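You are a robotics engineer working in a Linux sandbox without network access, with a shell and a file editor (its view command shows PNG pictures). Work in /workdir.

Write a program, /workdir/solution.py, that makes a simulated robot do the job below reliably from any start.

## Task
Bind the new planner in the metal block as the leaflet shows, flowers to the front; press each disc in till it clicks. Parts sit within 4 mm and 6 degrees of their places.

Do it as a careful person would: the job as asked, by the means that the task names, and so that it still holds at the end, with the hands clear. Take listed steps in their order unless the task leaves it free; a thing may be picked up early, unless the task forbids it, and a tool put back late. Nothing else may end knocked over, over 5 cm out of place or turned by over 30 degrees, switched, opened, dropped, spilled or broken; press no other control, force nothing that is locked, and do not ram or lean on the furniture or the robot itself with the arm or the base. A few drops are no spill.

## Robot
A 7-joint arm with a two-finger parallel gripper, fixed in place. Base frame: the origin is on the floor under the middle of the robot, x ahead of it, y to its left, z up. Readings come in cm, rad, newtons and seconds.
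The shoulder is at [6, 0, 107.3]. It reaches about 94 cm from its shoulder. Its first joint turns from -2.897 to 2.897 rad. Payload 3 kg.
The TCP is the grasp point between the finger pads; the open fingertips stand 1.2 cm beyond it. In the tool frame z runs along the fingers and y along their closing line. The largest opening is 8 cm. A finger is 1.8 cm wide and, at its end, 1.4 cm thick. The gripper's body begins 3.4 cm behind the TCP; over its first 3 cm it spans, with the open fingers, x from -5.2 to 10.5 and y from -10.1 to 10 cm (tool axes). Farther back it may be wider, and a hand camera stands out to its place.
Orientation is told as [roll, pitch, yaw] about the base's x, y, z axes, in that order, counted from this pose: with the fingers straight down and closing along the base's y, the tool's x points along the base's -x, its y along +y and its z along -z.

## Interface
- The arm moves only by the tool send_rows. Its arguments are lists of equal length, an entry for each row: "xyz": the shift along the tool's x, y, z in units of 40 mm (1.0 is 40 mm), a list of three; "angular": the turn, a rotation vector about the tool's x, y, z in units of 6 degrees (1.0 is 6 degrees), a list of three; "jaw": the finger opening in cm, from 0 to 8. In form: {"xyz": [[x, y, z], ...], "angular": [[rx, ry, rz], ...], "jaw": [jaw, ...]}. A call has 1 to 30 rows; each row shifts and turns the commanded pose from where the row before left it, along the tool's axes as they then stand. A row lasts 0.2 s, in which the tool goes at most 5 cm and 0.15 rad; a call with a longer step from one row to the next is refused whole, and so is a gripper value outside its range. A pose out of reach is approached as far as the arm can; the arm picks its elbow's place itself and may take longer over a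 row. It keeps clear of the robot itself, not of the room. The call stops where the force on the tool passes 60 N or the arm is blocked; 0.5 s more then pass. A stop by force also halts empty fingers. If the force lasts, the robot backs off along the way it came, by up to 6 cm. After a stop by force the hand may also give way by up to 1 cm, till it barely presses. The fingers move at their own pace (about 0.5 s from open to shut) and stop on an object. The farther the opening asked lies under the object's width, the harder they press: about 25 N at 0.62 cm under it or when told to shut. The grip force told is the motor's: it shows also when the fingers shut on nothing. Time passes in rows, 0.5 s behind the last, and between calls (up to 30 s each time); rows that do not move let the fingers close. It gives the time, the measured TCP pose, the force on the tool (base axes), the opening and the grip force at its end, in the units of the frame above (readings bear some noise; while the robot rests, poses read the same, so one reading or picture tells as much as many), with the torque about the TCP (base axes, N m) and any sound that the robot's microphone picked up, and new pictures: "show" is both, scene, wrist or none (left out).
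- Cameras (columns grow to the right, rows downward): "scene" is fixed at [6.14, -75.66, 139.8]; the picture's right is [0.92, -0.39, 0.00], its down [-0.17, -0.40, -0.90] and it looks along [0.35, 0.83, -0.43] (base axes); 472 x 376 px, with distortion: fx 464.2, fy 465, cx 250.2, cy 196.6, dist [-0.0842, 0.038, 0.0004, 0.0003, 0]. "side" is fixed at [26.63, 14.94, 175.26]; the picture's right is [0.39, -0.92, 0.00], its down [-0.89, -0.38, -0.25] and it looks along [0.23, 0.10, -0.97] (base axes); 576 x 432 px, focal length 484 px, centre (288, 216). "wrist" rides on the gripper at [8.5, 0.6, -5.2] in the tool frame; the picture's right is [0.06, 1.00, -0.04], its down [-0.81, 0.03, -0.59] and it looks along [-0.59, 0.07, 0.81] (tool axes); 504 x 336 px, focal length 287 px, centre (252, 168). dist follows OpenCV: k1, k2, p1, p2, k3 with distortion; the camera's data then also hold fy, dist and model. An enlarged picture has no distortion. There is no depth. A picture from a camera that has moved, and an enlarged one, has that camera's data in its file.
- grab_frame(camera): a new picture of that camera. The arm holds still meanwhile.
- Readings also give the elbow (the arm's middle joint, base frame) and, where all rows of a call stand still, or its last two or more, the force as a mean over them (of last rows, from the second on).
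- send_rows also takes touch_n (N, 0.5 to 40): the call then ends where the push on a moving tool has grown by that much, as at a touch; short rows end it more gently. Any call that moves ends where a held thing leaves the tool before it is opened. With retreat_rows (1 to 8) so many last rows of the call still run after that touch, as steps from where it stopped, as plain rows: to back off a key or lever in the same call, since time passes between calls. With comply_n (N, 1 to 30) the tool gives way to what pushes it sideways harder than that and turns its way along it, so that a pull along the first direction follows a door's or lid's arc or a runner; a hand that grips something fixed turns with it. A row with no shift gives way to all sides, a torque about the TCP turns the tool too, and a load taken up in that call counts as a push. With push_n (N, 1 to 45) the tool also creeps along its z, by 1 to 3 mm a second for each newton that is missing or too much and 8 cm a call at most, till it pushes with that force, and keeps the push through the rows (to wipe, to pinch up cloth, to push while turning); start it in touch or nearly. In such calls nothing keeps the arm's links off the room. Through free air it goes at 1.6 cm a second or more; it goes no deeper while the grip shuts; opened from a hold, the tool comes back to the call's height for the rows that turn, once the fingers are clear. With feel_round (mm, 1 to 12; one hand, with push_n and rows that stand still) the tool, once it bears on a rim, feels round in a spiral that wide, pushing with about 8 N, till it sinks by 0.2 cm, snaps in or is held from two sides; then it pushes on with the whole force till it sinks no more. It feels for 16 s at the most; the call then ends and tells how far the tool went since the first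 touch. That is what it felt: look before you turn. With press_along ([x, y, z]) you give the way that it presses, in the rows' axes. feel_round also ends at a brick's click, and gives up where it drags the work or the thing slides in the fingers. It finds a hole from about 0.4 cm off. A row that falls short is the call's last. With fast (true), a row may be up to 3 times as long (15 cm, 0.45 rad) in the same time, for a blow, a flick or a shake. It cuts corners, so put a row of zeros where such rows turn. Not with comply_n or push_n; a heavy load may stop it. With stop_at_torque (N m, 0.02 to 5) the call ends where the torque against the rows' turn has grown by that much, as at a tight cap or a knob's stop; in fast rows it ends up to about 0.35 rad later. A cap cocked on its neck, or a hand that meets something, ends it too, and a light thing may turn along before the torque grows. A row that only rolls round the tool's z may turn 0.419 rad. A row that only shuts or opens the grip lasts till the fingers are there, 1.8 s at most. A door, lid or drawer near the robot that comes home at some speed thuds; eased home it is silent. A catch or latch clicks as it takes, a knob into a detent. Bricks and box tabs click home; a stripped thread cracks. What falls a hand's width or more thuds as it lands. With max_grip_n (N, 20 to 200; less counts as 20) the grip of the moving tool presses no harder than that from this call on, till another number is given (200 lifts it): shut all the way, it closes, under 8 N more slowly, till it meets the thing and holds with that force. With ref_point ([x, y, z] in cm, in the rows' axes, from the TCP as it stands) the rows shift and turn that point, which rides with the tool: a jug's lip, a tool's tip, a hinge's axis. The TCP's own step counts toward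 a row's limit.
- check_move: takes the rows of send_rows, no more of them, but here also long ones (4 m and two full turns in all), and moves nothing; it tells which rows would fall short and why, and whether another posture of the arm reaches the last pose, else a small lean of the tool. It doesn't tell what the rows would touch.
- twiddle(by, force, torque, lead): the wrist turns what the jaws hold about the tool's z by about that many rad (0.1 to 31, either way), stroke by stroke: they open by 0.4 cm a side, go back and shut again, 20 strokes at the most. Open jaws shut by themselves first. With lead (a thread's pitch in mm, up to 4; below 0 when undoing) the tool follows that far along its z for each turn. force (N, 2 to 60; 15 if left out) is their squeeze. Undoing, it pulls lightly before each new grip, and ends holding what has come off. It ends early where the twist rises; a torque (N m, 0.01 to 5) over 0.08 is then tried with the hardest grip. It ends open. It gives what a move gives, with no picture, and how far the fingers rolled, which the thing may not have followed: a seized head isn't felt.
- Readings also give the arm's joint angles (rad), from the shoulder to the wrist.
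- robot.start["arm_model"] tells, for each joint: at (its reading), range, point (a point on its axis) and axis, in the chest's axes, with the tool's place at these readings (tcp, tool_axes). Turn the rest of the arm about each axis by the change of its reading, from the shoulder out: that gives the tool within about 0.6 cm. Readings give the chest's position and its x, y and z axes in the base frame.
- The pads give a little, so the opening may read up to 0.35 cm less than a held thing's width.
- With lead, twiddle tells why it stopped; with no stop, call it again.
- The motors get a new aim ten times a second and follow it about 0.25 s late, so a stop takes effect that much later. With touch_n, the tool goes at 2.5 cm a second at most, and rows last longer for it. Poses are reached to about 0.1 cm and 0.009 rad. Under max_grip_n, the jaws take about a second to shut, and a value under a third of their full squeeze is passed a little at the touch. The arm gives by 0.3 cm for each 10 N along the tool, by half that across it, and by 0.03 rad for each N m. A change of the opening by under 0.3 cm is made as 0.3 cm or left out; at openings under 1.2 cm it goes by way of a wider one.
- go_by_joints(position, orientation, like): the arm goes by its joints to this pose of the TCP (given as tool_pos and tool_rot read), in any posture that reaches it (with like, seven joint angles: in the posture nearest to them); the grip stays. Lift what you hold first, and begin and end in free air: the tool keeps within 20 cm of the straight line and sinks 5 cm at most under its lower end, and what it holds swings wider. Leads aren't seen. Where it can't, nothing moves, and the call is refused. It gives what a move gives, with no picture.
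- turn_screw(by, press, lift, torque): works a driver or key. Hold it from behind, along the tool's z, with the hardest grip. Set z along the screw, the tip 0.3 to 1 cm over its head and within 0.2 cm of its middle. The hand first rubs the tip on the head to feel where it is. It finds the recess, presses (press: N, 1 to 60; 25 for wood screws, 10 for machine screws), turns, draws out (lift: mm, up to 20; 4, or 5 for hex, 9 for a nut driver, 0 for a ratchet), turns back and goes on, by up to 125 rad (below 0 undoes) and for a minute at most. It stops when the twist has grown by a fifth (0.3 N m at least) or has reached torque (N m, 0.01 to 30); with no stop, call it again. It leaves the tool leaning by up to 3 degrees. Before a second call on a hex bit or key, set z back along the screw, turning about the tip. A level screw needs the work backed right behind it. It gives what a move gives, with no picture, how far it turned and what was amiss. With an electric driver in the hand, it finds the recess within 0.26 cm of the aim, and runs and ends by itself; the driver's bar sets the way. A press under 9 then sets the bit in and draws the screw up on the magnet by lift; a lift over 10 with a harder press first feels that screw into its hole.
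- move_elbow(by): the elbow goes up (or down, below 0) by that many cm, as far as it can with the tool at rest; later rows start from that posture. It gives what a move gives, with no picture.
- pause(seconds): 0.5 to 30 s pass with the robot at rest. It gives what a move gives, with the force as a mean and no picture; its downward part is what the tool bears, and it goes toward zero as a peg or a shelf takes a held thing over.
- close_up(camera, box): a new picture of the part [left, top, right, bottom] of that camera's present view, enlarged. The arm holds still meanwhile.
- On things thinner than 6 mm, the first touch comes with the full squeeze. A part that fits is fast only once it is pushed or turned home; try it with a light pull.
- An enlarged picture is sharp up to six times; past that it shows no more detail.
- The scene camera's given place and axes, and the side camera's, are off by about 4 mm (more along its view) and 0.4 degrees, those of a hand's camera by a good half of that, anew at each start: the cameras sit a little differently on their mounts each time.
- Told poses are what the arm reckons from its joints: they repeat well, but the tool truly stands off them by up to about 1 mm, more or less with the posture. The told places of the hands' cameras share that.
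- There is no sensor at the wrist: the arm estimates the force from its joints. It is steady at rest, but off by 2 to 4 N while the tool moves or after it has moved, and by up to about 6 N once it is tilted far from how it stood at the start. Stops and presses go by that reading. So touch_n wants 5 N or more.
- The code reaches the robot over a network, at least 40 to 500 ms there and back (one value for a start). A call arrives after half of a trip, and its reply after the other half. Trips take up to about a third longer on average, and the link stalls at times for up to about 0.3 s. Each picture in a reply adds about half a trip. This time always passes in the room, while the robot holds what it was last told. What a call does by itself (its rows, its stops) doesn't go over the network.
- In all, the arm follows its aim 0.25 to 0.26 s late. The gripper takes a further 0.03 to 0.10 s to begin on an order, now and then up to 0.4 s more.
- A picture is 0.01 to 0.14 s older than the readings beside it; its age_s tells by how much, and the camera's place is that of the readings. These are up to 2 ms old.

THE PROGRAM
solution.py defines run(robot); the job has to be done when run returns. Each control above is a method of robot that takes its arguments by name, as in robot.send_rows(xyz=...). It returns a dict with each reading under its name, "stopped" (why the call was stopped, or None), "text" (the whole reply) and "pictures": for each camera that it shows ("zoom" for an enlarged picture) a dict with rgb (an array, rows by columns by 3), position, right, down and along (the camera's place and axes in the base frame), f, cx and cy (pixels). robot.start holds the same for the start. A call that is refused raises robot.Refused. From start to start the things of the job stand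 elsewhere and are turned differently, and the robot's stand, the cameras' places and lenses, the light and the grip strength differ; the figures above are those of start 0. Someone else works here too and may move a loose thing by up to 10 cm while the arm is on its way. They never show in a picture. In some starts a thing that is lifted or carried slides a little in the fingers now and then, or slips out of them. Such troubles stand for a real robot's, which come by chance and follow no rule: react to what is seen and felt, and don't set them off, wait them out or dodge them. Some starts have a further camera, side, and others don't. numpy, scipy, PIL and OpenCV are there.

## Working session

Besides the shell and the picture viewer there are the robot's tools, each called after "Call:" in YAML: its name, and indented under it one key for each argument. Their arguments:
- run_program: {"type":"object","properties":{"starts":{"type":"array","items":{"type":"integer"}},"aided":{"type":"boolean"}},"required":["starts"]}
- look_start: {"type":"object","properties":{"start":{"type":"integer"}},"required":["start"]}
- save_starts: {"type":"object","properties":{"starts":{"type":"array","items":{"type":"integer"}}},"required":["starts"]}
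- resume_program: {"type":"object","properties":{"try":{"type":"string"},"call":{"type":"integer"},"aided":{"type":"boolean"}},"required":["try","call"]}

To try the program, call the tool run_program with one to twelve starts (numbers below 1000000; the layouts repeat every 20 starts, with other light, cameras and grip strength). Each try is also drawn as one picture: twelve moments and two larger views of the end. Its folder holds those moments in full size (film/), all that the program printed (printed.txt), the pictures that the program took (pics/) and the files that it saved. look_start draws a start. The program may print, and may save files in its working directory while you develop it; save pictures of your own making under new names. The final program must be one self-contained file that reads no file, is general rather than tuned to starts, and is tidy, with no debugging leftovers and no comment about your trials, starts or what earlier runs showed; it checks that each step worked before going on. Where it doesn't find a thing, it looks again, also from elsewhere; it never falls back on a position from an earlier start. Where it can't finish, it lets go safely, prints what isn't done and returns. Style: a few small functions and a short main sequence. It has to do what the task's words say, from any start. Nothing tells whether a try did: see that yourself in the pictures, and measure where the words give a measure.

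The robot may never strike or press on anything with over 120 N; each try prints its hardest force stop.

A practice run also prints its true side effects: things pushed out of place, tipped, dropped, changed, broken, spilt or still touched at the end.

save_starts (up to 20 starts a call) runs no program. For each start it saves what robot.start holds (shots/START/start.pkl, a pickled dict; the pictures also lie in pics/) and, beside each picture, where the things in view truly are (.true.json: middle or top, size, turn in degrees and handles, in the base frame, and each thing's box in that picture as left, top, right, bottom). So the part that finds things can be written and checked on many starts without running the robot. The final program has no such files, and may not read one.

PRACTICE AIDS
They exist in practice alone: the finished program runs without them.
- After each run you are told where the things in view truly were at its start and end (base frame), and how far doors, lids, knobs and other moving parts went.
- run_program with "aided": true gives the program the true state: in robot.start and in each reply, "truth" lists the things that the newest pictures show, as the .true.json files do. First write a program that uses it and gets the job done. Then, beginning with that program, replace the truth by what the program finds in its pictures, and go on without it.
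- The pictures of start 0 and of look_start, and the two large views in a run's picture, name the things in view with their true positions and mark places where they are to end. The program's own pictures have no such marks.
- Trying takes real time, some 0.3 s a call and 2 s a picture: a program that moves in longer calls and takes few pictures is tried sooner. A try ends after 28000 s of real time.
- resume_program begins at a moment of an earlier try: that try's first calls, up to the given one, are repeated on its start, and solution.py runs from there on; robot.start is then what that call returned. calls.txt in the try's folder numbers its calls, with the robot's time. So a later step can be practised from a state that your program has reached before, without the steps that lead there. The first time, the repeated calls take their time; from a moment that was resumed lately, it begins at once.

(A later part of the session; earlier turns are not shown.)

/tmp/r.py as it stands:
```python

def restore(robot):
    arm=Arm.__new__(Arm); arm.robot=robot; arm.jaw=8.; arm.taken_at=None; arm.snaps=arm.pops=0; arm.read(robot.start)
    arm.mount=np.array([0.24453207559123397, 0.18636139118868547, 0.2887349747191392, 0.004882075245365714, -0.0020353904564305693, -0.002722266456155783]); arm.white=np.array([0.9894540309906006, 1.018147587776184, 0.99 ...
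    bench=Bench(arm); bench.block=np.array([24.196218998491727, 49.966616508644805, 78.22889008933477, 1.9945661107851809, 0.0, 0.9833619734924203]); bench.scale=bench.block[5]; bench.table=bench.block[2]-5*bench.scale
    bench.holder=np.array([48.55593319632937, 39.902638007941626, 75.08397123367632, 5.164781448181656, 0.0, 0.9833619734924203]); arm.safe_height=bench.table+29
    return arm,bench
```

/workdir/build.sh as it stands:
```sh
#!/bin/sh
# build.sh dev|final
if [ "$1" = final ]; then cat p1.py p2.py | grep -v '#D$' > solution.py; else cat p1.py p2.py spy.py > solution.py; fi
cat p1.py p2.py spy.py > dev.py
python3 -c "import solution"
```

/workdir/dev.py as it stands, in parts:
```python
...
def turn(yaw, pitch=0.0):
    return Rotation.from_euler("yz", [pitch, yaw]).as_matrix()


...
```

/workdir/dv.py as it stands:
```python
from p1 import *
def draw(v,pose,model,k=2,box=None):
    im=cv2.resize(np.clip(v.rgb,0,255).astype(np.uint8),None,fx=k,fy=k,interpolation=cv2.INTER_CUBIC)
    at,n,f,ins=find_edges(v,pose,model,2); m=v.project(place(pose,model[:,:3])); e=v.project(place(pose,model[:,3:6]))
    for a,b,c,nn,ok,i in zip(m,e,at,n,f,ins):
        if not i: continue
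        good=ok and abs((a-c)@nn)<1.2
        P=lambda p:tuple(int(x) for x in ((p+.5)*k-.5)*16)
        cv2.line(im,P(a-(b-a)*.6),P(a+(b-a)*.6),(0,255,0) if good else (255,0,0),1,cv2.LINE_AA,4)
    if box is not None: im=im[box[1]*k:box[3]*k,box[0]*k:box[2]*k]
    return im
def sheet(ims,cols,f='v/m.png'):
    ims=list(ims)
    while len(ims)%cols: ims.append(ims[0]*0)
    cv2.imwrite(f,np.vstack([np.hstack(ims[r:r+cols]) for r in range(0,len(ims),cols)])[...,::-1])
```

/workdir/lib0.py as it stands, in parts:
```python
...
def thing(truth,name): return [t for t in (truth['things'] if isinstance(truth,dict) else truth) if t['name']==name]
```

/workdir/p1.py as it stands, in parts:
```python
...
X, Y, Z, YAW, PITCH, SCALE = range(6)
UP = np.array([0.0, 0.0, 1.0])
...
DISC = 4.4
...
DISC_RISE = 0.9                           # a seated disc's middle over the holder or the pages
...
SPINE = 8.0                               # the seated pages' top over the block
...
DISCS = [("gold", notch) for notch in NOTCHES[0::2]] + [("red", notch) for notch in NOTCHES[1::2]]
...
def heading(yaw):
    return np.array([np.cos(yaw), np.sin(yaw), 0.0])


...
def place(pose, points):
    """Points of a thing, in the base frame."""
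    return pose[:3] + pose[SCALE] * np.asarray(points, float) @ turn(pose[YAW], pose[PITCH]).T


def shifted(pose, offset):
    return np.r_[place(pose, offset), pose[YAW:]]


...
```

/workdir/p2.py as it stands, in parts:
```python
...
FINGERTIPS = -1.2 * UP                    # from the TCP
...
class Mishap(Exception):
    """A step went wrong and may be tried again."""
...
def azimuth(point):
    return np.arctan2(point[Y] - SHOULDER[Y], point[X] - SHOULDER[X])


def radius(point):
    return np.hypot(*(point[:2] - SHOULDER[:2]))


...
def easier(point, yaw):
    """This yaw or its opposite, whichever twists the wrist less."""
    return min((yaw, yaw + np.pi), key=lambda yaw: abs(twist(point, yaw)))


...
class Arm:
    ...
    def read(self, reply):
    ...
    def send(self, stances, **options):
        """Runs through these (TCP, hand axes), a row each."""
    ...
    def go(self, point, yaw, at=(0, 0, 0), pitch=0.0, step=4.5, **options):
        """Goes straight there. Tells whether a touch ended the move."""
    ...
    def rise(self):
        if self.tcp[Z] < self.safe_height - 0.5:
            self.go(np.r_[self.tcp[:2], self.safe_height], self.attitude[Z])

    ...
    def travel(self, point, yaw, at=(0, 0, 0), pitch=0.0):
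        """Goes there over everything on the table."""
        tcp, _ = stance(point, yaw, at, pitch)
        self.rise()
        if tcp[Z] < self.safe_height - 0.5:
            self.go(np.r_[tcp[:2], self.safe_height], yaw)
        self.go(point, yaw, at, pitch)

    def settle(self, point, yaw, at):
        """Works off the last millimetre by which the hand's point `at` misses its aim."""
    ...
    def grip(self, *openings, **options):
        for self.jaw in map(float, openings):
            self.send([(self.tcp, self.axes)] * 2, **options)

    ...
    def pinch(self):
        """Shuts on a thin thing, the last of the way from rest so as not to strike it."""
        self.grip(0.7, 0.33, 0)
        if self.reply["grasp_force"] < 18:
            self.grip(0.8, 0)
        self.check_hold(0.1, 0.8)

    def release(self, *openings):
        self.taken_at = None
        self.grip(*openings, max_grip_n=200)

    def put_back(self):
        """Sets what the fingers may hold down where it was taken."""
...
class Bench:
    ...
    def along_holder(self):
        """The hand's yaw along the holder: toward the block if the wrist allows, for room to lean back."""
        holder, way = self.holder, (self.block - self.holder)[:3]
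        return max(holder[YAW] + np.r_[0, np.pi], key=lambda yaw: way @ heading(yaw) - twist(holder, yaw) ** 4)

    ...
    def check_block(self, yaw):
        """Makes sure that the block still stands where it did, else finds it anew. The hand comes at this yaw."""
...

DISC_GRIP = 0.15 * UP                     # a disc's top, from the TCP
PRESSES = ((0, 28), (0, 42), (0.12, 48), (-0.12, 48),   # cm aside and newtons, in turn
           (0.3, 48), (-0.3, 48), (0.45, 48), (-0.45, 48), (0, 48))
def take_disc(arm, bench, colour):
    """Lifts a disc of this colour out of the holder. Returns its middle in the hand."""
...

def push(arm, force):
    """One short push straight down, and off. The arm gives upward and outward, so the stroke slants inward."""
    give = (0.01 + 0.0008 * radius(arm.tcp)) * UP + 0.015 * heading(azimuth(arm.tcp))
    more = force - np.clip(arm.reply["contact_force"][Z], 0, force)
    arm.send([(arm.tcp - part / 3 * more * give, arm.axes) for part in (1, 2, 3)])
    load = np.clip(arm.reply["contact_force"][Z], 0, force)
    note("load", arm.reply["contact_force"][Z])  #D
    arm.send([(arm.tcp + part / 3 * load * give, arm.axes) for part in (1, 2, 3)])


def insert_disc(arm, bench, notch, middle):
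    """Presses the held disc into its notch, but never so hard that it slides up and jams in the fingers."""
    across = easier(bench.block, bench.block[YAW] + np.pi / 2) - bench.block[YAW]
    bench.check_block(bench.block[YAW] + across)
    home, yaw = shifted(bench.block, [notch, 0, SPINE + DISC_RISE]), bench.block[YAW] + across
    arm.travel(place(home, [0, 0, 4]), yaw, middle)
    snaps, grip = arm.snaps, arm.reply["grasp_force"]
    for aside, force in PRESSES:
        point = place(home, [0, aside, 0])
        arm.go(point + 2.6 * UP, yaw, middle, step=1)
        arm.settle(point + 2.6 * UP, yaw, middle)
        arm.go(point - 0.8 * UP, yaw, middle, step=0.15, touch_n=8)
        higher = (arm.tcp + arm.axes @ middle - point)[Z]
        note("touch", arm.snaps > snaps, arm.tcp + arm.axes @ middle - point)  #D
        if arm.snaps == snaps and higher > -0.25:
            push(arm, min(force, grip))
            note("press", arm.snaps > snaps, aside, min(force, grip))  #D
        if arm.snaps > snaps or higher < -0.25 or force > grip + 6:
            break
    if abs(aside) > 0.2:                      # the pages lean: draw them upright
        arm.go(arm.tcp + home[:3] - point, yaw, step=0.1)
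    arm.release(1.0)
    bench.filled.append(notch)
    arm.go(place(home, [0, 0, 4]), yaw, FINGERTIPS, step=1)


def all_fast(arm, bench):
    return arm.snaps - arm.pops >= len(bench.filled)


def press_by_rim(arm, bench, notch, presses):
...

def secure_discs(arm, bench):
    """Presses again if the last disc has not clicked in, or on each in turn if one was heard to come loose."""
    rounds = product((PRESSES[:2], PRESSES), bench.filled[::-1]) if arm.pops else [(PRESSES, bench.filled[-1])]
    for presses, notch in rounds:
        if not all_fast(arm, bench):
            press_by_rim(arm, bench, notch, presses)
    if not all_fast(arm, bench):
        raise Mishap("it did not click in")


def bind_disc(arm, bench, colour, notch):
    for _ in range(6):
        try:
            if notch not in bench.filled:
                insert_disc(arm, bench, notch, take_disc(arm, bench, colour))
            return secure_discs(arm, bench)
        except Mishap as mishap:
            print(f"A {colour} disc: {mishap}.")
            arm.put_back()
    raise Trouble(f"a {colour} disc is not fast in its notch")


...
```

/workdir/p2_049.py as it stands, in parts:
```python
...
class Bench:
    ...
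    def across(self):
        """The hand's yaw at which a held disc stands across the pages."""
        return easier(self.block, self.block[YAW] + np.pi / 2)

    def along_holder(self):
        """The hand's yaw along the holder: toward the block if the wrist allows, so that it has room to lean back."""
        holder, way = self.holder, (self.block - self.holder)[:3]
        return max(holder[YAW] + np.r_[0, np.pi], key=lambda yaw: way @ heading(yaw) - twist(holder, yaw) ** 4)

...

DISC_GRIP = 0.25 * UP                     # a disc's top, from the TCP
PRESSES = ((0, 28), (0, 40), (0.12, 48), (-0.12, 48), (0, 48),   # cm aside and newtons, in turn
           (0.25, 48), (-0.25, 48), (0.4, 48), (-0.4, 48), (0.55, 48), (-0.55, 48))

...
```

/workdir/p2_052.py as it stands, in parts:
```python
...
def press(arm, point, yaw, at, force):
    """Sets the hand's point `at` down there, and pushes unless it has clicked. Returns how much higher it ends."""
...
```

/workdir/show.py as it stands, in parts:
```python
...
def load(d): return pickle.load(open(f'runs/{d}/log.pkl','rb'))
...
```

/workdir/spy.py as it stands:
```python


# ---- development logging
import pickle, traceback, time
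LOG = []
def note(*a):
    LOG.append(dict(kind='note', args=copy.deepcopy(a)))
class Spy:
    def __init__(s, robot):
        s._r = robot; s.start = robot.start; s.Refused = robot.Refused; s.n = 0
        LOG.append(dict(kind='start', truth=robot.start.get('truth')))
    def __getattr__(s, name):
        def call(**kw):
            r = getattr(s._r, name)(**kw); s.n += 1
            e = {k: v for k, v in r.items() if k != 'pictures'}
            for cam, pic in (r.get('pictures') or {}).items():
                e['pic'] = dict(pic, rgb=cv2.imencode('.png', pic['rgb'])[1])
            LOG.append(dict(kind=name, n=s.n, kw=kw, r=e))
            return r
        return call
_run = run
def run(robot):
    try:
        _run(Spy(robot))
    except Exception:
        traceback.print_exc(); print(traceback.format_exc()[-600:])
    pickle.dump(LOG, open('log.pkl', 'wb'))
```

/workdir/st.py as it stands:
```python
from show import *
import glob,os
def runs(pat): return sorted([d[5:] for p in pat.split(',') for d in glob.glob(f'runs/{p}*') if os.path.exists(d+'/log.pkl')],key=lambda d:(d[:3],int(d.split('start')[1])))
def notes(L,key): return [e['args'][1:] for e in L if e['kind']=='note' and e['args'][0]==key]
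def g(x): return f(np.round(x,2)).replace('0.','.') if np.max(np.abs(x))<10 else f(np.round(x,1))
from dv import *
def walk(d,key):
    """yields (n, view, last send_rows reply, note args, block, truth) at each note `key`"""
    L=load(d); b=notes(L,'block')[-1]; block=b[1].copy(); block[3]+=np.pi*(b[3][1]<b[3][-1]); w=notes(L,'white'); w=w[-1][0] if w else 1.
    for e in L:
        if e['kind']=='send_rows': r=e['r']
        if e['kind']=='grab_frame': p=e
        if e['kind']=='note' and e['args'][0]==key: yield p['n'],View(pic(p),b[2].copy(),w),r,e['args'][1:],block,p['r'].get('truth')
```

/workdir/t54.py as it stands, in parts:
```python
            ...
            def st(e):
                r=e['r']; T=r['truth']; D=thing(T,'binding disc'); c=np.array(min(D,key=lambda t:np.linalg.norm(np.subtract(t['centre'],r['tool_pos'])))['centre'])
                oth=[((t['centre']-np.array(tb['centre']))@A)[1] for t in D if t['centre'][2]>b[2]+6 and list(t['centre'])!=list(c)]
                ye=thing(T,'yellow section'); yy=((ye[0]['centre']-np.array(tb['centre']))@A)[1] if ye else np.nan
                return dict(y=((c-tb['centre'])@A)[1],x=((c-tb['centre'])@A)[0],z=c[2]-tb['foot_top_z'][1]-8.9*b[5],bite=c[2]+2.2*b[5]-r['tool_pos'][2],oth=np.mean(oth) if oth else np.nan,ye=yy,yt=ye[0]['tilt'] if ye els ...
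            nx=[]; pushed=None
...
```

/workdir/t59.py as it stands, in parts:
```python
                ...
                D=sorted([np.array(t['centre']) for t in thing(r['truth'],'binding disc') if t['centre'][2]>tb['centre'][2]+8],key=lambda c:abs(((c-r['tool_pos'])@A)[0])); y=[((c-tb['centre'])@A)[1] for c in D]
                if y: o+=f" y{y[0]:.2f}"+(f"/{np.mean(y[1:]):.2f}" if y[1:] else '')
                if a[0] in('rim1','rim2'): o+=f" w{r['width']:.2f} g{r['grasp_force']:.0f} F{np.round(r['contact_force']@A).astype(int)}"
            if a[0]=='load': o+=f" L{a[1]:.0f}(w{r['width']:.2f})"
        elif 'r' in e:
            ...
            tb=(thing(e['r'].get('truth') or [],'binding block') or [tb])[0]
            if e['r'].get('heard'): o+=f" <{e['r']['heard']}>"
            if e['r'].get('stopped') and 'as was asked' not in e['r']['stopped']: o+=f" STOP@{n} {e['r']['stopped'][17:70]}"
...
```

```bash
cd /workdir
cat > t62.py <<'E'
from st import *
from lib0 import thing
d=sys.argv[1]; L=load(d); b=notes(L,'block')[-1]; A=turn(b[1][3]+np.pi*(b[3][1]<b[3][-1])); tb=None
R=[tuple(map(int,a.split('-'))) for a in sys.argv[2:]]
for e in L:
    if e['kind']!='send_rows': continue
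    r=e['r']; tb=(thing(r.get('truth') or [],'binding block') or [tb])[0]
    if any(lo<=e['n']<=hi for lo,hi in R):
        D=sorted([t for t in thing(r['truth'],'binding disc') if t['centre'][2]>tb['centre'][2]+8],key=lambda t:abs(((np.array(t['centre'])-r['tool_pos'])@A)[0]))
        P=[(np.array(t['centre'])-b[1][:3])@A for t in D]; ye=thing(r['truth'],'yellow section')
        print(e['n'],'tcp',g((np.array(r['tool_pos'])-b[1][:3])@A-[0,0,8]),'F',np.round(r['contact_force']@A).astype(int),f"w{r['width']:.2f}",'D',g(P[0]-[0,0,8]) if P else '',D[0]['tilt'] if D else '','oth',g(np.mean(P[1:],0)[1:2]) if P[1:] else '','ye',(g(((np.array(ye[0]['centre'])-b[1][:3])@A)[1:2]),ye[0]['tilt']) if ye else '',r.get('heard') or '')
E
python3 t62.py 054_start259 236-244 310-315 469-481 529-533
```

```text
236 tcp [-7.46 -.02 5.35] F [ 0  0 -1] w0.37 D [-7.46 -.01 3.29] 0 oth  ye ('[-.01]', 0) 
237 tcp [-7.45 -.04 2.77] F [0 1 1] w0.37 D [-7.5 -.1 .69] 0 oth  ye ('[-.01]', 0) 
238 tcp [-7.48 -.02 2.75] F [ 0  0 33] w0.37 D [-7.5 -.1 .69] 1 oth  ye ('[-.01]', 0) 
239 tcp [-7.46 -.01 2.77] F [0 0 1] w0.37 D [-7.46 -.01 .69] 0 oth  ye ('[-.01]', 0) 
240 tcp [-7.46 -.01 2.77] F [0 0 1] w0.93 D [-7.42 .08 .69] 4 oth  ye ('[-.01]', 0) 
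241 tcp [-7.44 -.02 5.85] F [1 0 0] w0.93 D [-7.42 .08 .69] 4 oth  ye ('[-.01]', 0) 
242 tcp [-7.5 -0.1 16.2] F [0 1 0] w7.04 D [-7.42 .08 .69] 4 oth  ye ('[-.01]', 0) 
243 tcp [-7.5 -0.1 16.] F [1 2 0] w7.04 D [-7.42 .08 .69] 4 oth  ye ('[-.01]', 0) 
244 tcp [-7.51 .08 5.92] F [0 1 1] w7.04 D [-7.42 .08 .69] 4 oth  ye ('[-.01]', 0) 
310 tcp [-2.49 -.02 3.04] F [0 0 1] w3.53 D [-2.49 .04 .69] 3 oth [.03] ye ('[-.01]', 0) 
311 tcp [-2.53 -.03 2.98] F [-2  0 45] w3.50 D [-2.53 -.06 .59] 2 oth [-.06] ye ('[-.01]', 1) snap
312 tcp [-2.48 -.13 3.12] F [1 0 2] w3.50 D [-2.53 -.06 .69] 2 oth [-.1] ye ('[-.01]', 1) 
313 tcp [-2.49 -.05 3.14] F [ 0 -1  6] w3.47 D [-2.49 .04 .69] 2 oth [.03] ye ('[-.01]', 0) 
314 tcp [-2.5 -.04 3.13] F [0 1 0] w5.46 D [-2.43 -.32 .69] 11 oth [.13] ye ('[.08]', 0) pop
315 tcp [-2.5 0. 15.8] F [-1  0 -1] w5.46 D [-2.43 -.32 .69] 11 oth [.13] ye ('[.08]', 0) 
469 tcp [7.46 .02 5.29] F [0 1 0] w0.37 D [7.4 .03 3.19] 3 oth [.11] ye ('[.08]', 0) 
470 tcp [7.51 -.06 2.79] F [3 1 0] w0.37 D [7.49 -.01 .69] 3 oth [.2] ye ('[.12]', 0) 
471 tcp [7.47 -. 2.76] F [ 2 -1 32] w0.37 D [7.49 -.01 .69] 4 oth [.21] ye ('[.12]', 0) 
472 tcp [7.46 . 2.78] F [1 1 0] w0.37 D [7.49 -.01 .69] 3 oth [.3] ye ('[.12]', 1) 
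473 tcp [7.47 -.01 2.78] F [0 1 0] w0.93 D [7.42 .57 .69] 24 oth [.09] ye ('[.03]', 0) 
474 tcp [7.45 .04 5.82] F [ 1 -1  0] w0.93 D [7.42 .57 .69] 24 oth [.09] ye ('[.03]', 0) 
475 tcp [7.5 0. 16.2] F [0 1 1] w7.04 D [7.42 .57 .69] 24 oth [.09] ye ('[.03]', 0) 
476 tcp [7.5 -0. 16.1] F [ 0  1 -1] w7.04 D [7.42 .57 .69] 24 oth [.09] ye ('[.03]', 0) 
477 tcp [7.47 .02 5.97] F [ 0 -2 -1] w7.04 D [7.42 .57 .69] 24 oth [.09] ye ('[.03]', 0) 
478 tcp [7.49 -. 2.99] F [0 0 0] w7.04 D [7.42 .57 .69] 24 oth [.09] ye ('[.03]', 0) 
479 tcp [7.52 -. 2.99] F [ 0 -1  0] w4.43 D [7.47 .44 .69] 25 oth [-.09] ye ('[-.01]', 1) 
480 tcp [7.52 -. 3.02] F [1 0 1] w3.53 D [7.44 .12 .69] 24 oth [-.31] ye ('[-.1]', 2) 
481 tcp [7.5 .01 3.07] F [0 0 1] w3.53 D [7.49 -.01 .69] 24 oth [-.31] ye ('[-.1]', 2) 
529 tcp [-7.41 -.05 3.07] F [ 0 -2  0] w3.75 D [-7.55 .03 .89] 5 oth [.21] ye ('[.03]', 1) 
530 tcp [-7.45 .08 2.91] F [ 1 -1 40] w3.72 D [-7.51 .13 .69] 5 oth [.29] ye ('[.08]', 0) 
531 tcp [-7.45 -.01 2.95] F [ 1 -1  0] w3.75 D [-7.55 .03 .69] 5 oth [.24] ye ('[-.01]', 0) 
532 tcp [-7.42 .01 3.01] F [ 2 -1  0] w3.72 D [-7.55 .03 .79] 5 oth [.3] ye ('[.03]', 0) pop
533 tcp [-7.42 -. 3.01] F [ 2 -1  0] w5.52 D [-7.57 -.73 .69] 15 oth [.3] ye ('[.03]', 0) 
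```

```bash
cd /workdir
cat > e18.py <<'E'

def _run(robot):
    arm,bench=restore(robot)
    note("block",1,bench.block,arm.mount,{-1:0,1:1})
    try:
        for k,(colour,notch) in enumerate(DISCS):
            note("DISC", colour, notch)
            middle = take_disc(arm, bench, colour)
            yaw = easier(bench.block, bench.block[YAW] + np.pi / 2)
            point = place(bench.block, [notch, 0, SPINE + DISC_RISE]); top = point + DISC / 2 * bench.scale * UP
            arm.travel(point + 2.6 * UP, yaw, middle)
            arm.settle(point + 2.6 * UP, yaw, middle)
            arm.go(point - 0.8 * UP, yaw, middle, step=0.15, touch_n=8)
            rest = point + (arm.tcp + arm.axes @ middle - point) * UP
            note("m", "touch"); push(arm, 26); note("m", "pushed")
            for j, hover in enumerate((0.15, 0.05, 0.1)):
                if j: arm.pinch()
                arm.go(rest + 0.7 * UP, yaw, middle); arm.settle(rest + 0.7 * UP, yaw, middle)
                arm.go(rest + hover * UP, yaw, middle, step=0.1); arm.settle(rest + hover * UP, yaw, middle)
                note("m", f"| h{(arm.tcp + arm.axes @ middle - rest)[Z]:.2f}")
                arm.release(1.0); note("m", "rel")
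            arm.go(top + 0.6 * UP, yaw, FINGERTIPS, step=1); arm.grip(0); arm.settle(top + 0.6 * UP, yaw, FINGERTIPS); note("m", "| up")
            snaps = arm.snaps
            for force in (25, 46, 48):
                if arm.snaps == snaps:
                    arm.go(top - 0.8 * UP, yaw, FINGERTIPS, step=0.15, touch_n=8); note("m", "tip")
                    push(arm, force); arm.go(top + 1.5 * UP, yaw, FINGERTIPS, step=1); note("m", "off")
            arm.rise()
    except (Trouble, Mishap) as t: print(t); arm.put_back()
    arm.rise()
E
cat > t63.py <<'E'
from st import *
from lib0 import thing
for d in runs(sys.argv[1]):
    L=load(d); n=0; o=d; b=notes(L,'block')[-1]; A=turn(b[1][3]+np.pi*(b[3][1]<b[3][-1])); tb=None
    for e in L:
        n=e.get('n',n)
        if e['kind']=='note':
            a=e['args']
            if a[0]=='DISC': o+=f'\n {n}:'
            if a[0]=='m':
                D=sorted([np.array(t['centre']) for t in thing(r['truth'],'binding disc') if t['centre'][2]>tb['centre'][2]+8],key=lambda c:abs(((c-r['tool_pos'])@A)[0])); y=[((c-tb['centre'])@A)[1] for c in D]
                o+=' '+a[1]
                if y: o+=f" {y[0]:.2f}"+(f"/{np.mean(y[1:]):.2f}" if y[1:] else '')
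            if a[0]=='load': o+=f" L{a[1]:.0f}"
        elif 'r' in e:
            if e['kind']=='send_rows': r=e['r']
            tb=(thing(e['r'].get('truth') or [],'binding block') or [tb])[0]
            if e['r'].get('heard'): o+=f" <{e['r']['heard']}>"
            if e['r'].get('stopped') and 'its limit' in e['r']['stopped']: o+=f" STOP@{n} {e['r']['stopped'][50:70]}"
    print(o.replace('0.','.'))
E
cat p1.py p2.py spy.py /tmp/r.py e18.py > solution.py; python3 -c "import solution"
```

```text
(no output)
```

Call:
resume_program:
  try: "036_start259"
  call: 197
  aided: true

```text
start 259: the program ran to its end; ended at 372 s after 38 calls; force stops 0; side effects: bind disc2 on the floor; picture: runs/055_start259/film.png
truly, at the start (base frame, cm): binding block middle [24.2, 49.9, 75.8], turned 114.0 degrees; front cover middle [8.3, 71.5, 80.0], turned -55.0 degrees; pink section middle [14.9, 76.1, 79.7], turned 125.0 degrees; yellow section middle [1.9, 67.1, 79.7], turned 125.0 degrees; blue section middle [11.6, 73.8, 79.7], turned 125.0 degrees; back cover middle [5.1, 69.2, 80.0], turned -55.0 degrees; binding disc middle [49.8, 37.1, 76.0], turned -64.0 degrees; binding disc middle [44.4, 48.1, 76.0], turned -64.0 degrees; binding disc middle [51.1, 34.3, 76.0], turned -64.0 degrees; binding disc middle [52.5, 31.6, 76.0], turned 116.0 degrees; binding disc middle [47.1, 42.6, 76.0], turned 116.0 degrees; binding disc middle [45.8, 45.3, 76.0], turned -64.0 degrees; binding disc middle [48.4, 39.8, 76.0], turned 116.0 degrees; disc rack middle [48.4, 39.8, 74.2], turned -64.0 degrees
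truly, at the end (base frame, cm): binding block middle [24.2, 49.9, 75.8], turned 114.0 degrees; front cover middle [25.6, 50.6, 80.0], turned 114.0 degrees; pink section middle [24.9, 50.3, 80.4], turned 114.0 degrees; yellow section middle [24.2, 50.0, 80.4], turned 114.0 degrees; blue section middle [23.4, 49.6, 80.4], turned 114.0 degrees; back cover middle [22.8, 49.4, 80.0], turned -66.0 degrees; binding disc middle [49.7, 37.0, 76.0], turned -64.0 degrees; binding disc middle [44.3, 48.0, 76.0], turned -64.0 degrees; binding disc middle [-122.5, -25.7, 1.5], turned 115.0 degrees; binding disc middle [52.3, 31.5, 76.0], turned 116.0 degrees; binding disc middle [47.0, 42.5, 76.0], turned 116.0 degrees; binding disc middle [45.6, 45.3, 76.0], turned -64.0 degrees; binding disc middle [48.3, 39.8, 76.0], turned 116.0 degrees; disc rack middle [48.4, 39.8, 74.2], turned -64.0 degrees; leaflet middle [48.1, 74.6, 86.6], turned -64.0 degrees; page rack middle [8.4, 71.6, 75.0], turned -55.0 degrees
the fingers missed it
```

```bash
cd /workdir && python3 t63.py 055; python3 t62.py 055_start259 24-36
```

```text
055_start259
 0: touch -.07 L22 pushed -.03 | h.13 .06 rel 1.81 <thud> <thud>
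24 tcp [-25.3 -18.2 16.] F [ 0  0 -1] w0.37 D [-25.3 -18.1 14.1] 0 oth  ye ('[.02]', 0) 
25 tcp [-7.4 -0.1 16.] F [0 0 0] w0.37 D [-7.4 -0. 14.1] 0 oth  ye ('[.02]', 0) 
26 tcp [-7.46 -.02 5.35] F [2 1 0] w0.37 D [-7.54 -.01 3.37] 0 oth  ye ('[.02]', 0) 
27 tcp [-7.49 -.08 2.74] F [0 1 2] w0.37 D [-7.44 -.05 .77] 0 oth  ye ('[-.02]', 0) 
28 tcp [-7.55 .07 2.74] F [ 3  1 22] w0.37 D [-7.49 .09 .77] 1 oth  ye ('[.12]', 1) 
29 tcp [-7.51 -.03 2.74] F [1 0 2] w0.37 D [-7.54 -.01 .77] 0 oth  ye ('[.07]', 0) 
30 tcp [-7.53 .03 3.31] F [ 1  0 -2] w0.37 D [-7.54 -.01 1.37] 0 oth  ye ('[-.02]', 0) 
31 tcp [-7.47 -.08 2.97] F [ 1 -1  1] w0.37 D [-7.54 -.01 .97] 0 oth  ye ('[-.02]', 0) 
32 tcp [-7.45 .03 2.87] F [1 0 1] w0.37 D [-7.49 .09 .97] 0 oth  ye ('[-.02]', 0) 
33 tcp [-7.45 .03 2.87] F [2 0 1] w0.93 D [-7.47 1.83 .77] 49 oth  ye ('[-.02]', 0) 
34 tcp [-7.45 .03 2.87] F [2 0 0] w0.65 D   oth  ye ('[-.02]', 0) thud
35 tcp [-7.45 .03 2.87] F [2 0 0] w0.37 D   oth  ye ('[-.02]', 0) thud
36 tcp [-7.45 .04 2.87] F [2 0 0] w0.00 D   oth  ye ('[-.02]', 0) 
```

```bash
cd /workdir; python3 t54.py; python3 - <<'E'
import pickle,numpy as np
R=pickle.load(open('v/press.pkl','rb'))
for r in R:
    if r['tips'] or r['touch']['w']>1 or not r['pushed']: continue
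    b=[r['pre']['bite'],r['touch']['bite']]+[x['bite'] for x in r['next'][:2]]
    if max(b)-b[0]>.17 or max(b)>.58:
        print(r['run'].replace('start',''),r['n'],f"k{r['k']} j{r['j']} g{r['touch']['gf']:.0f}",r['pushed'][1].__round__(),f"L{r['next'][0]['F'][2]:.0f}",np.round(b,2),'w',r['touch']['w'],r['next'][0]['w'],f"dz{r['next'][0]['tcp'][2]-r['touch']['tcp'][2]:.2f}",r['next'][0]['heard'],r['next'][1]['heard'])
E
```

```text
1120
024_202 445 k6 j0 g32 28 L2 [0.6  0.56 0.55 0.55] w 0.41 0.41 dz0.01 snap 
025_203 252 k0 j0 g58 28 L2 [0.68 0.61 0.59 0.63] w 0.33 0.33 dz0.02 snap 
025_203 406 k5 j0 g58 28 L2 [0.65 0.61 0.59 0.63] w 0.33 0.33 dz0.02 snap 
025_210 422 k5 j0 g4 28 L-3 [0.34 0.64 1.72 0.62] w 0.46 0.46 dz-0.08 snap pop
028_223 233 k0 j0 g66 28 L28 [0.65 0.62 0.66 0.63] w 0.43 0.43 dz-0.04 snap 
028_223 267 k1 j0 g66 28 L27 [0.63 0.57 0.59 0.56] w 0.32 0.32 dz-0.02 snap 
028_223 298 k2 j0 g65 28 L27 [0.68 0.69 0.69 0.69] w 0.43 0.43 dz0.00 snap 
028_223 428 k6 j0 g66 28 L27 [0.69 0.68 0.7  0.67] w 0.43 0.43 dz-0.02 snap 
028_224 236 k0 j0 g68 28 L28 [0.55 0.51 0.53 0.59] w 0.33 0.33 dz-0.02 snap 
028_224 270 k1 j0 g68 28 L28 [0.6  0.58 0.61 0.59] w 0.33 0.33 dz-0.03  
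028_224 275 k1 j1 g68 40 L41 [0.57 0.59 0.6  0.63] w 0.33 0.33 dz-0.01 snap 
028_224 328 k2 j0 g68 28 L27 [0.56 0.56 0.58 0.56] w 0.33 0.33 dz-0.02  
028_224 334 k2 j1 g68 40 L41 [0.57 0.56 0.58 0.6 ] w 0.33 0.33 dz-0.02 snap 
031_229 509 k5 j0 g65 28 L28 [0.54 0.6  0.62 0.57] w 0.34 0.34 dz-0.02 snap 
041_266 311 k1 j0 g62 28 L30 [1.31 1.37 1.3  1.37] w 0.72 0.69 dz-0.03  
041_266 323 k1 j1 g62 40 L43 [1.33 1.37 1.29 1.37] w 0.69 0.69 dz-0.02  
041_266 333 k1 j2 g62 48 L50 [1.32 1.36 1.32 1.36] w 0.69 0.72 dz-0.06  
041_266 343 k1 j3 g62 48 L47 [1.34 1.38 1.33 1.41] w 0.69 0.72 dz-0.05  
041_266 353 k1 j4 g62 48 L51 [1.37 1.37 1.33 1.41] w 0.69 0.69 dz-0.06  
041_266 359 k1 j5 g62 48 L51 [1.41 1.37 1.32 1.38] w 0.69 0.69 dz-0.05  
041_266 364 k1 j6 g62 48 L48 [1.4  1.39 1.31 1.38] w 0.69 0.69 dz-0.02  
041_266 370 k1 j7 g62 48 L50 [1.37 1.38 1.35 1.4 ] w 0.69 0.69 dz-0.07  
041_266 375 k1 j8 g62 48 L49 [1.36 1.36 1.33 1.35] w 0.69 0.72 dz-0.07  
041_266 383 k1 j9 g62 48 L48 [1.35 1.37 1.33 1.38] w 0.69 0.72 dz-0.06  
041_266 388 k1 j10 g62 48 L48 [1.32 1.35 1.33 1.36] w 0.69 0.72 dz-0.08  
041_266 467 k2 j0 g62 28 L28 [1.24 1.29 1.22 1.29] w 0.69 0.69 dz-0.03  
041_266 472 k2 j1 g62 40 L40 [1.28 1.29 1.22 1.3 ] w 0.69 0.69 dz-0.03  
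041_266 482 k2 j2 g62 48 L48 [1.29 1.32 1.25 1.3 ] w 0.69 0.69 dz-0.03  
041_266 487 k2 j3 g62 48 L47 [1.28 1.31 1.24 1.32] w 0.69 0.69 dz-0.03  
041_266 493 k2 j4 g62 48 L49 [1.27 1.3  1.24 1.33] w 0.69 0.69 dz-0.04  
041_266 499 k2 j5 g63 48 L48 [1.28 1.3  1.28 1.3 ] w 0.69 0.69 dz-0.08  
041_266 504 k2 j6 g62 48 L48 [1.36 1.3  1.28 1.32] w 0.69 0.69 dz-0.08  
041_266 509 k2 j7 g62 48 L52 [1.28 1.31 1.28 1.32] w 0.69 0.69 dz-0.07  
041_266 516 k2 j8 g62 48 L48 [1.27 1.3  1.28 1.29] w 0.69 0.69 dz-0.08  
041_266 524 k2 j9 g62 48 L47 [1.29 1.33 1.26 1.33] w 0.69 0.69 dz-0.03  
041_266 530 k2 j10 g62 48 L49 [1.28 1.29 1.29 1.3 ] w 0.69 0.69 dz-0.10  
041_266 567 k2 j11 g63 28 L29 [1.36 1.38 1.3  1.38] w 0.72 0.72 dz-0.02  
041_266 573 k2 j12 g62 40 L40 [1.3  1.38 1.31 1.38] w 0.72 0.72 dz-0.03  
041_266 578 k2 j13 g62 48 L50 [1.42 1.4  1.32 1.37] w 0.72 0.72 dz-0.02  
041_266 583 k2 j14 g62 48 L50 [1.32 1.39 1.34 1.39] w 0.72 0.72 dz-0.05  
041_266 588 k2 j15 g62 48 L49 [1.35 1.4  1.33 1.38] w 0.72 0.72 dz-0.03  
041_266 593 k2 j16 g62 48 L52 [1.35 1.41 1.36 1.4 ] w 0.72 0.72 dz-0.05  
041_266 606 k2 j17 g62 48 L48 [1.36 1.41 1.35 1.42] w 0.72 0.72 dz-0.04  
041_266 611 k2 j18 g62 48 L48 [1.36 1.43 1.35 1.41] w 0.72 0.72 dz-0.02  
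041_266 620 k2 j19 g63 48 L49 [1.45 1.44 1.34 1.4 ] w 0.72 0.72 dz0.00  
041_266 625 k2 j20 g62 48 L48 [1.41 1.39 1.34 1.39] w 0.72 0.72 dz-0.05  
041_266 630 k2 j21 g62 48 L48 [1.41 1.34 1.34 1.36] w 0.72 0.72 dz-0.10  
041_266 668 k2 j22 g62 28 L28 [1.36 1.4  1.32 1.4 ] w 0.72 0.72 dz-0.02  
041_266 675 k2 j23 g62 40 L42 [1.35 1.38 1.31 1.4 ] w 0.72 0.72 dz-0.03  
041_266 680 k2 j24 g62 48 L48 [1.36 1.41 1.34 1.41] w 0.72 0.72 dz-0.03  
041_266 686 k2 j25 g62 48 L50 [1.35 1.43 1.37 1.44] w 0.72 0.72 dz-0.04  
041_266 692 k2 j26 g62 48 L50 [1.4  1.42 1.38 1.43] w 0.72 0.72 dz-0.06  
041_266 699 k2 j27 g62 48 L49 [1.35 1.42 1.38 1.43] w 0.72 0.72 dz-0.06  
041_266 706 k2 j28 g61 48 L51 [1.43 1.43 1.38 1.42] w 0.72 0.72 dz-0.05  
041_266 711 k2 j29 g62 48 L47 [1.44 1.41 1.36 1.42] w 0.72 0.72 dz-0.05  
041_266 716 k2 j30 g62 48 L47 [1.43 1.4  1.44 1.4 ] w 0.72 0.72 dz-0.04  
041_266 721 k2 j31 g62 48 L46 [1.46 1.42 1.37 1.43] w 0.72 0.72 dz-0.05  
041_266 726 k2 j32 g61 48 L47 [1.41 1.4  1.39 1.41] w 0.72 0.72 dz-0.09  
041_266 767 k2 j33 g62 28 L28 [1.26 1.35 1.35 1.36] w 0.75 0.75 dz0.00  
041_266 779 k2 j34 g62 40 L42 [1.36 1.37 1.36 1.35] w 0.75 0.75 dz0.01  
041_266 785 k2 j35 g62 48 L49 [1.34 1.34 1.36 1.36] w 0.75 0.75 dz-0.02  
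041_266 790 k2 j36 g62 48 L49 [1.28 1.38 1.39 1.38] w 0.75 0.75 dz-0.01  
041_266 795 k2 j37 g62 48 L50 [1.38 1.37 1.39 1.35] w 0.75 0.75 dz-0.02 snap 
047_323 261 k1 j0 g23 28 L26 [0.39 0.41 0.77 0.75] w 0.38 0.42 dz-0.36 snap 
047_323 293 k2 j0 g23 28 L27 [0.39 0.35 0.68 0.72] w 0.38 0.42 dz-0.33 snap 
047_323 353 k4 j0 g23 28 L25 [0.39 0.38 0.76 0.8 ] w 0.38 0.42 dz-0.38 snap 
047_323 384 k5 j0 g24 28 L24 [0.44 0.38 0.68 0.68] w 0.38 0.42 dz-0.30 snap 
047_323 414 k6 j0 g23 28 L26 [0.33 0.37 0.68 0.66] w 0.38 0.4 dz-0.31 snap 
048_330 314 k1 j1 g23 40 L31 [0.27 0.3  1.09 1.04] w 0.41 0.44 dz-0.79 snap 
048_333 240 k0 j0 g26 28 L25 [0.15 0.17 0.49 0.51] w 0.35 0.35 dz-0.32 snap 
048_333 323 k2 j0 g26 28 L26 [0.15 0.21 0.63 0.68] w 0.35 0.39 dz-0.42 snap 
049_341 295 k1 j0 g22 28 L25 [0.24 0.21 0.47 0.43] w 0.37 0.39 dz-0.26 snap 
049_341 355 k3 j0 g21 28 L25 [0.45 0.45 0.68 0.64] w 0.37 0.41 dz-0.23 snap 
049_341 404 k4 j0 g22 28 L25 [0.3  0.35 0.62 0.57] w 0.37 0.39 dz-0.27 snap 
049_341 464 k6 j0 g22 28 L24 [0.47 0.49 0.7  0.68] w 0.37 0.41 dz-0.21 snap 
049_343 440 k6 j1 g20 40 L40 [0.5  0.49 0.59 0.62] w 0.39 0.43 dz-0.10  
049_343 453 k6 j2 g20 48 L1 [0.61 0.61 1.31 1.26] w 0.39 0.43 dz-0.30 snap, pop pop, thud
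```

```bash
cd /workdir
diff <(sed -n '1,/^# -.* discs$/p' p2_049.py) <(sed -n '1,/^# -.* discs$/p' p2.py) | head -60; diff p1.py p1_049.py
cat > ed23.py <<'E'
s=open('p2_049.py').read()
def rep(a,b):
    global s
    assert s.count(a)==1,a
    s=s.replace(a,b)
rep('''if the wrist allows, so that it has room to lean back."""''','''if the wrist allows, for room to lean back."""''')
rep('DISC_GRIP = 0.25','DISC_GRIP = 0.15')
rep('''PRESSES = ((0, 28), (0, 40), (0.12, 48), (-0.12, 48), (0, 48),   # cm aside and newtons, in turn
           (0.25, 48), (-0.25, 48), (0.4, 48), (-0.4, 48), (0.55, 48), (-0.55, 48))''',
'''PRESSES = ((0, 28), (0, 42), (0, 46), (0.12, 46), (-0.12, 46),   # cm aside and newtons, in turn
           (0.3, 46), (-0.3, 46), (0.5, 46), (-0.5, 46), (0, 50))''')
a=s.index('def push(arm, force):'); b=s.index('def bind_disc(')
s=s[:a]+'''def push(arm, force):
    """One short push straight down, and off. Returns how far the hand sank.
    The arm gives upward and outward, so the stroke slants inward."""
    give = (0.01 + 0.0008 * radius(arm.tcp)) * UP + 0.015 * heading(azimuth(arm.tcp))
    start, missing = arm.tcp, force - np.clip(arm.reply["contact_force"][Z], 0, force)
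    arm.send([(start - part / 3 * missing * give, arm.axes) for part in (1, 2, 3)])
    end, load = arm.tcp, np.clip(arm.reply["contact_force"][Z], 0, force)
    note("load", arm.reply["contact_force"][Z], start[Z] - end[Z])  #D
    arm.send([(end + part / 3 * load * give, arm.axes) for part in (1, 2, 3)])
    return start[Z] - end[Z]


def press_home(arm, homes, yaw, at, limit=50):
    """Presses the hand's point `at` onto these places in turn, harder and harder, till one clicks or yields.
    Past `limit` the force grows only in small steps, lest a held disc slide far up and jam in the fingers."""
    snaps, slid = arm.snaps, False
    for (aside, force), home in product(PRESSES, homes):
        point = place(home, [0, aside, 0])
        arm.go(np.r_[arm.tcp[:2], point[Z] + 2.6 - at[Z]], yaw, step=1)
        arm.go(point + 2.6 * UP, yaw, at)
        arm.settle(point + 2.6 * UP, yaw, at)
        touched = arm.go(point - 0.9 * UP, yaw, at, step=0.15, touch_n=8)
        note("touch", arm.snaps > snaps, (arm.tcp + arm.axes @ at - home[:3]) @ turn(home[YAW]))  #D
        if touched and arm.snaps == snaps:
            limit += 0 if slid else 5
            sunk = push(arm, min(force, limit))
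            note("press", arm.snaps > snaps, aside, min(force, limit))  #D
            if sunk > 0.15:
                at, limit, slid = at + sunk * UP, min(force, limit) - 5, True
        if arm.snaps > snaps or not touched:
            if abs(aside) > 0.2:              # the pages lean: draw them upright
                arm.go(arm.tcp + home[:3] - point, yaw, step=0.1)
            return
    if not slid:
        raise Mishap("it did not click in")


def insert_disc(arm, bench, notch, middle):
    bench.check_block(bench.across())
    home, yaw = shifted(bench.block, [notch, 0, SPINE + DISC_RISE]), bench.across()
    arm.travel(place(home, [0, 0, 4]), yaw, middle)
    press_home(arm, [home], yaw, middle, arm.reply["grasp_force"])
    arm.release(1.0)
    arm.go(place(home, [0, 0, 4]), yaw, FINGERTIPS, step=1)
    bench.filled.append(notch)


'''+s[s.index('def secure_discs('):]
open('p2.py','w').write(s)
E
python3 ed23.py; awk 'length>116' p2.py; grep -c "left the tool" runs/049*/calls.txt runs/054*/calls.txt | tr '\n' ' '
```

```text
209,212d208
<     def across(self):
<         """The hand's yaw at which a held disc stands across the pages."""
<         return easier(self.block, self.block[YAW] + np.pi / 2)
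< 
214c210
<         """The hand's yaw along the holder: toward the block if the wrist allows, so that it has room to lean back."""
---
>         """The hand's yaw along the holder: toward the block if the wrist allows, for room to lean back."""
243a240,250
>     def feel_top(self, pose):
>         """The block's pose with the height that the shut fingertips feel."""
>         arm, top, yaw = self.arm, place(pose, [0, 3.2, 0]), easier(pose, pose[YAW])
>         arm.jaw = 0.0
>         arm.travel(top + 2 * UP, yaw, FINGERTIPS)
>         arm.go(top - UP, yaw, FINGERTIPS, step=0.15, touch_n=8)
>         higher = (arm.tcp + arm.axes @ FINGERTIPS - top)[Z]
>         note("felt", higher, top[Z])  #D
>         arm.rise()
>         return shifted(pose, higher * UP) if abs(higher) < 0.6 else pose
> 
256a264,265
>         _, pose = fit(sights, self.feel_top(pose), [1, 1, 0, 0.05, 0, 0.05], mount_slack=MOUNT_SLACK)
>         note("block", share, pose, arm.mount, {-1: front, 1: back})  #D
runs/049_start340/calls.txt:0 runs/049_start341/calls.txt:0 runs/049_start342/calls.txt:0 runs/049_start343/calls.txt:0 runs/049_start344/calls.txt:0 runs/049_start345/calls.txt:0 runs/049_start346/calls.txt:0 runs/049_start347/calls.txt:0 runs/049_start348/calls.txt:0 runs/049_start349/calls.txt:0 runs/049_start350/calls.txt:0 runs/049_start351/calls.txt:0 runs/054_start130/calls.txt:0 runs/054_start157/calls.txt:0 runs/054_start210/calls.txt:0 runs/054_start259/calls.txt:0 runs/054_start278/calls.txt:0 runs/054_start323/calls.txt:0 runs/054_start325/calls.txt:0 runs/054_start330/calls.txt:0 runs/054_start336/calls.txt:0 runs/054_start338/calls.txt:0 runs/054_start341/calls.txt:0 runs/054_start343/calls.txt:0 
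```

```bash
cd /workdir && python3 - <<'E'
from st import *
for p in ('044','047','049','054'):
    o=p
    for d in runs(p):
        L=load(d); c=[e for e in L if e['kind']=='send_rows' and 'left the tool' in (e['r']['stopped'] or '')]
        o+=f" {d[9:]}:{len(c)}"
    print(o)
E
sed -n '/^def secure_discs/,$p' p2.py; ./build.sh dev
```

```text
044 157:2 224:6 255:1 276:2 278:3 279:2 280:2 281:5 282:0 286:4 288:5 293:5
047 308:0 312:0 313:3 314:0 315:0 316:6 317:0 318:2 319:4 322:1 323:0 328:2
049 340:0 341:2 342:0 343:0 344:6 345:0 346:8 347:5 348:0 349:0 350:0 351:0
054 130:0 157:4 210:0 259:0 278:0 323:0 325:0 330:0 336:6 338:1 341:0 343:0
def secure_discs(arm, bench):
    """Presses with the shut fingertips if the last disc has not clicked in, or if any has come loose again."""
    tops = [shifted(bench.block, [notch, 0, SPINE + DISC_RISE + DISC / 2]) for notch in bench.filled[::-1]]
    for _ in range(len(tops) + 3):
        if arm.snaps - arm.pops >= len(tops):
            return
        note("fingertips")  #D
        arm.grip(0)
        press_home(arm, tops if arm.pops else tops[:1], bench.across(), FINGERTIPS)
        arm.go(arm.tcp + 2 * UP, bench.across())
    raise Trouble("a disc did not click in")


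def bind_disc(arm, bench, colour, notch):
    for _ in range(6):
        try:
            if notch not in bench.filled:
                insert_disc(arm, bench, notch, take_disc(arm, bench, colour))
            return secure_discs(arm, bench)
        except Mishap as mishap:
            print(f"A {colour} disc: {mishap}.")
            arm.put_back()
    raise Trouble(f"a {colour} disc is not in its notch")


# ---------------------------------------------------------------- the job

def run(robot):
    arm = Arm(robot)
    bench = Bench(arm)
    left = [*PAGE_HUES, *(f"{colour} disc" for colour, _ in DISCS)]
    try:
        bench.measure_block()
        for name, slot in zip(PAGE_HUES, SLOTS):
            note("PAGE", name)  #D
            bind_page(arm, bench, name, slot)
            del left[0]
        for colour, notch in DISCS:
            note("DISC", colour, notch)  #D
            bind_disc(arm, bench, colour, notch)
            del left[0]
    except (Trouble, robot.Refused) as trouble:
        print(f"Stopped: {trouble}. Not done: {', '.join(left)}.")
        arm.put_back()
    arm.rise()
    arm.jaw = arm.jaw and OPEN  #D
    arm.view(bench.block, bench.across(), (8, 0, -28), 0.6)  #D
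```

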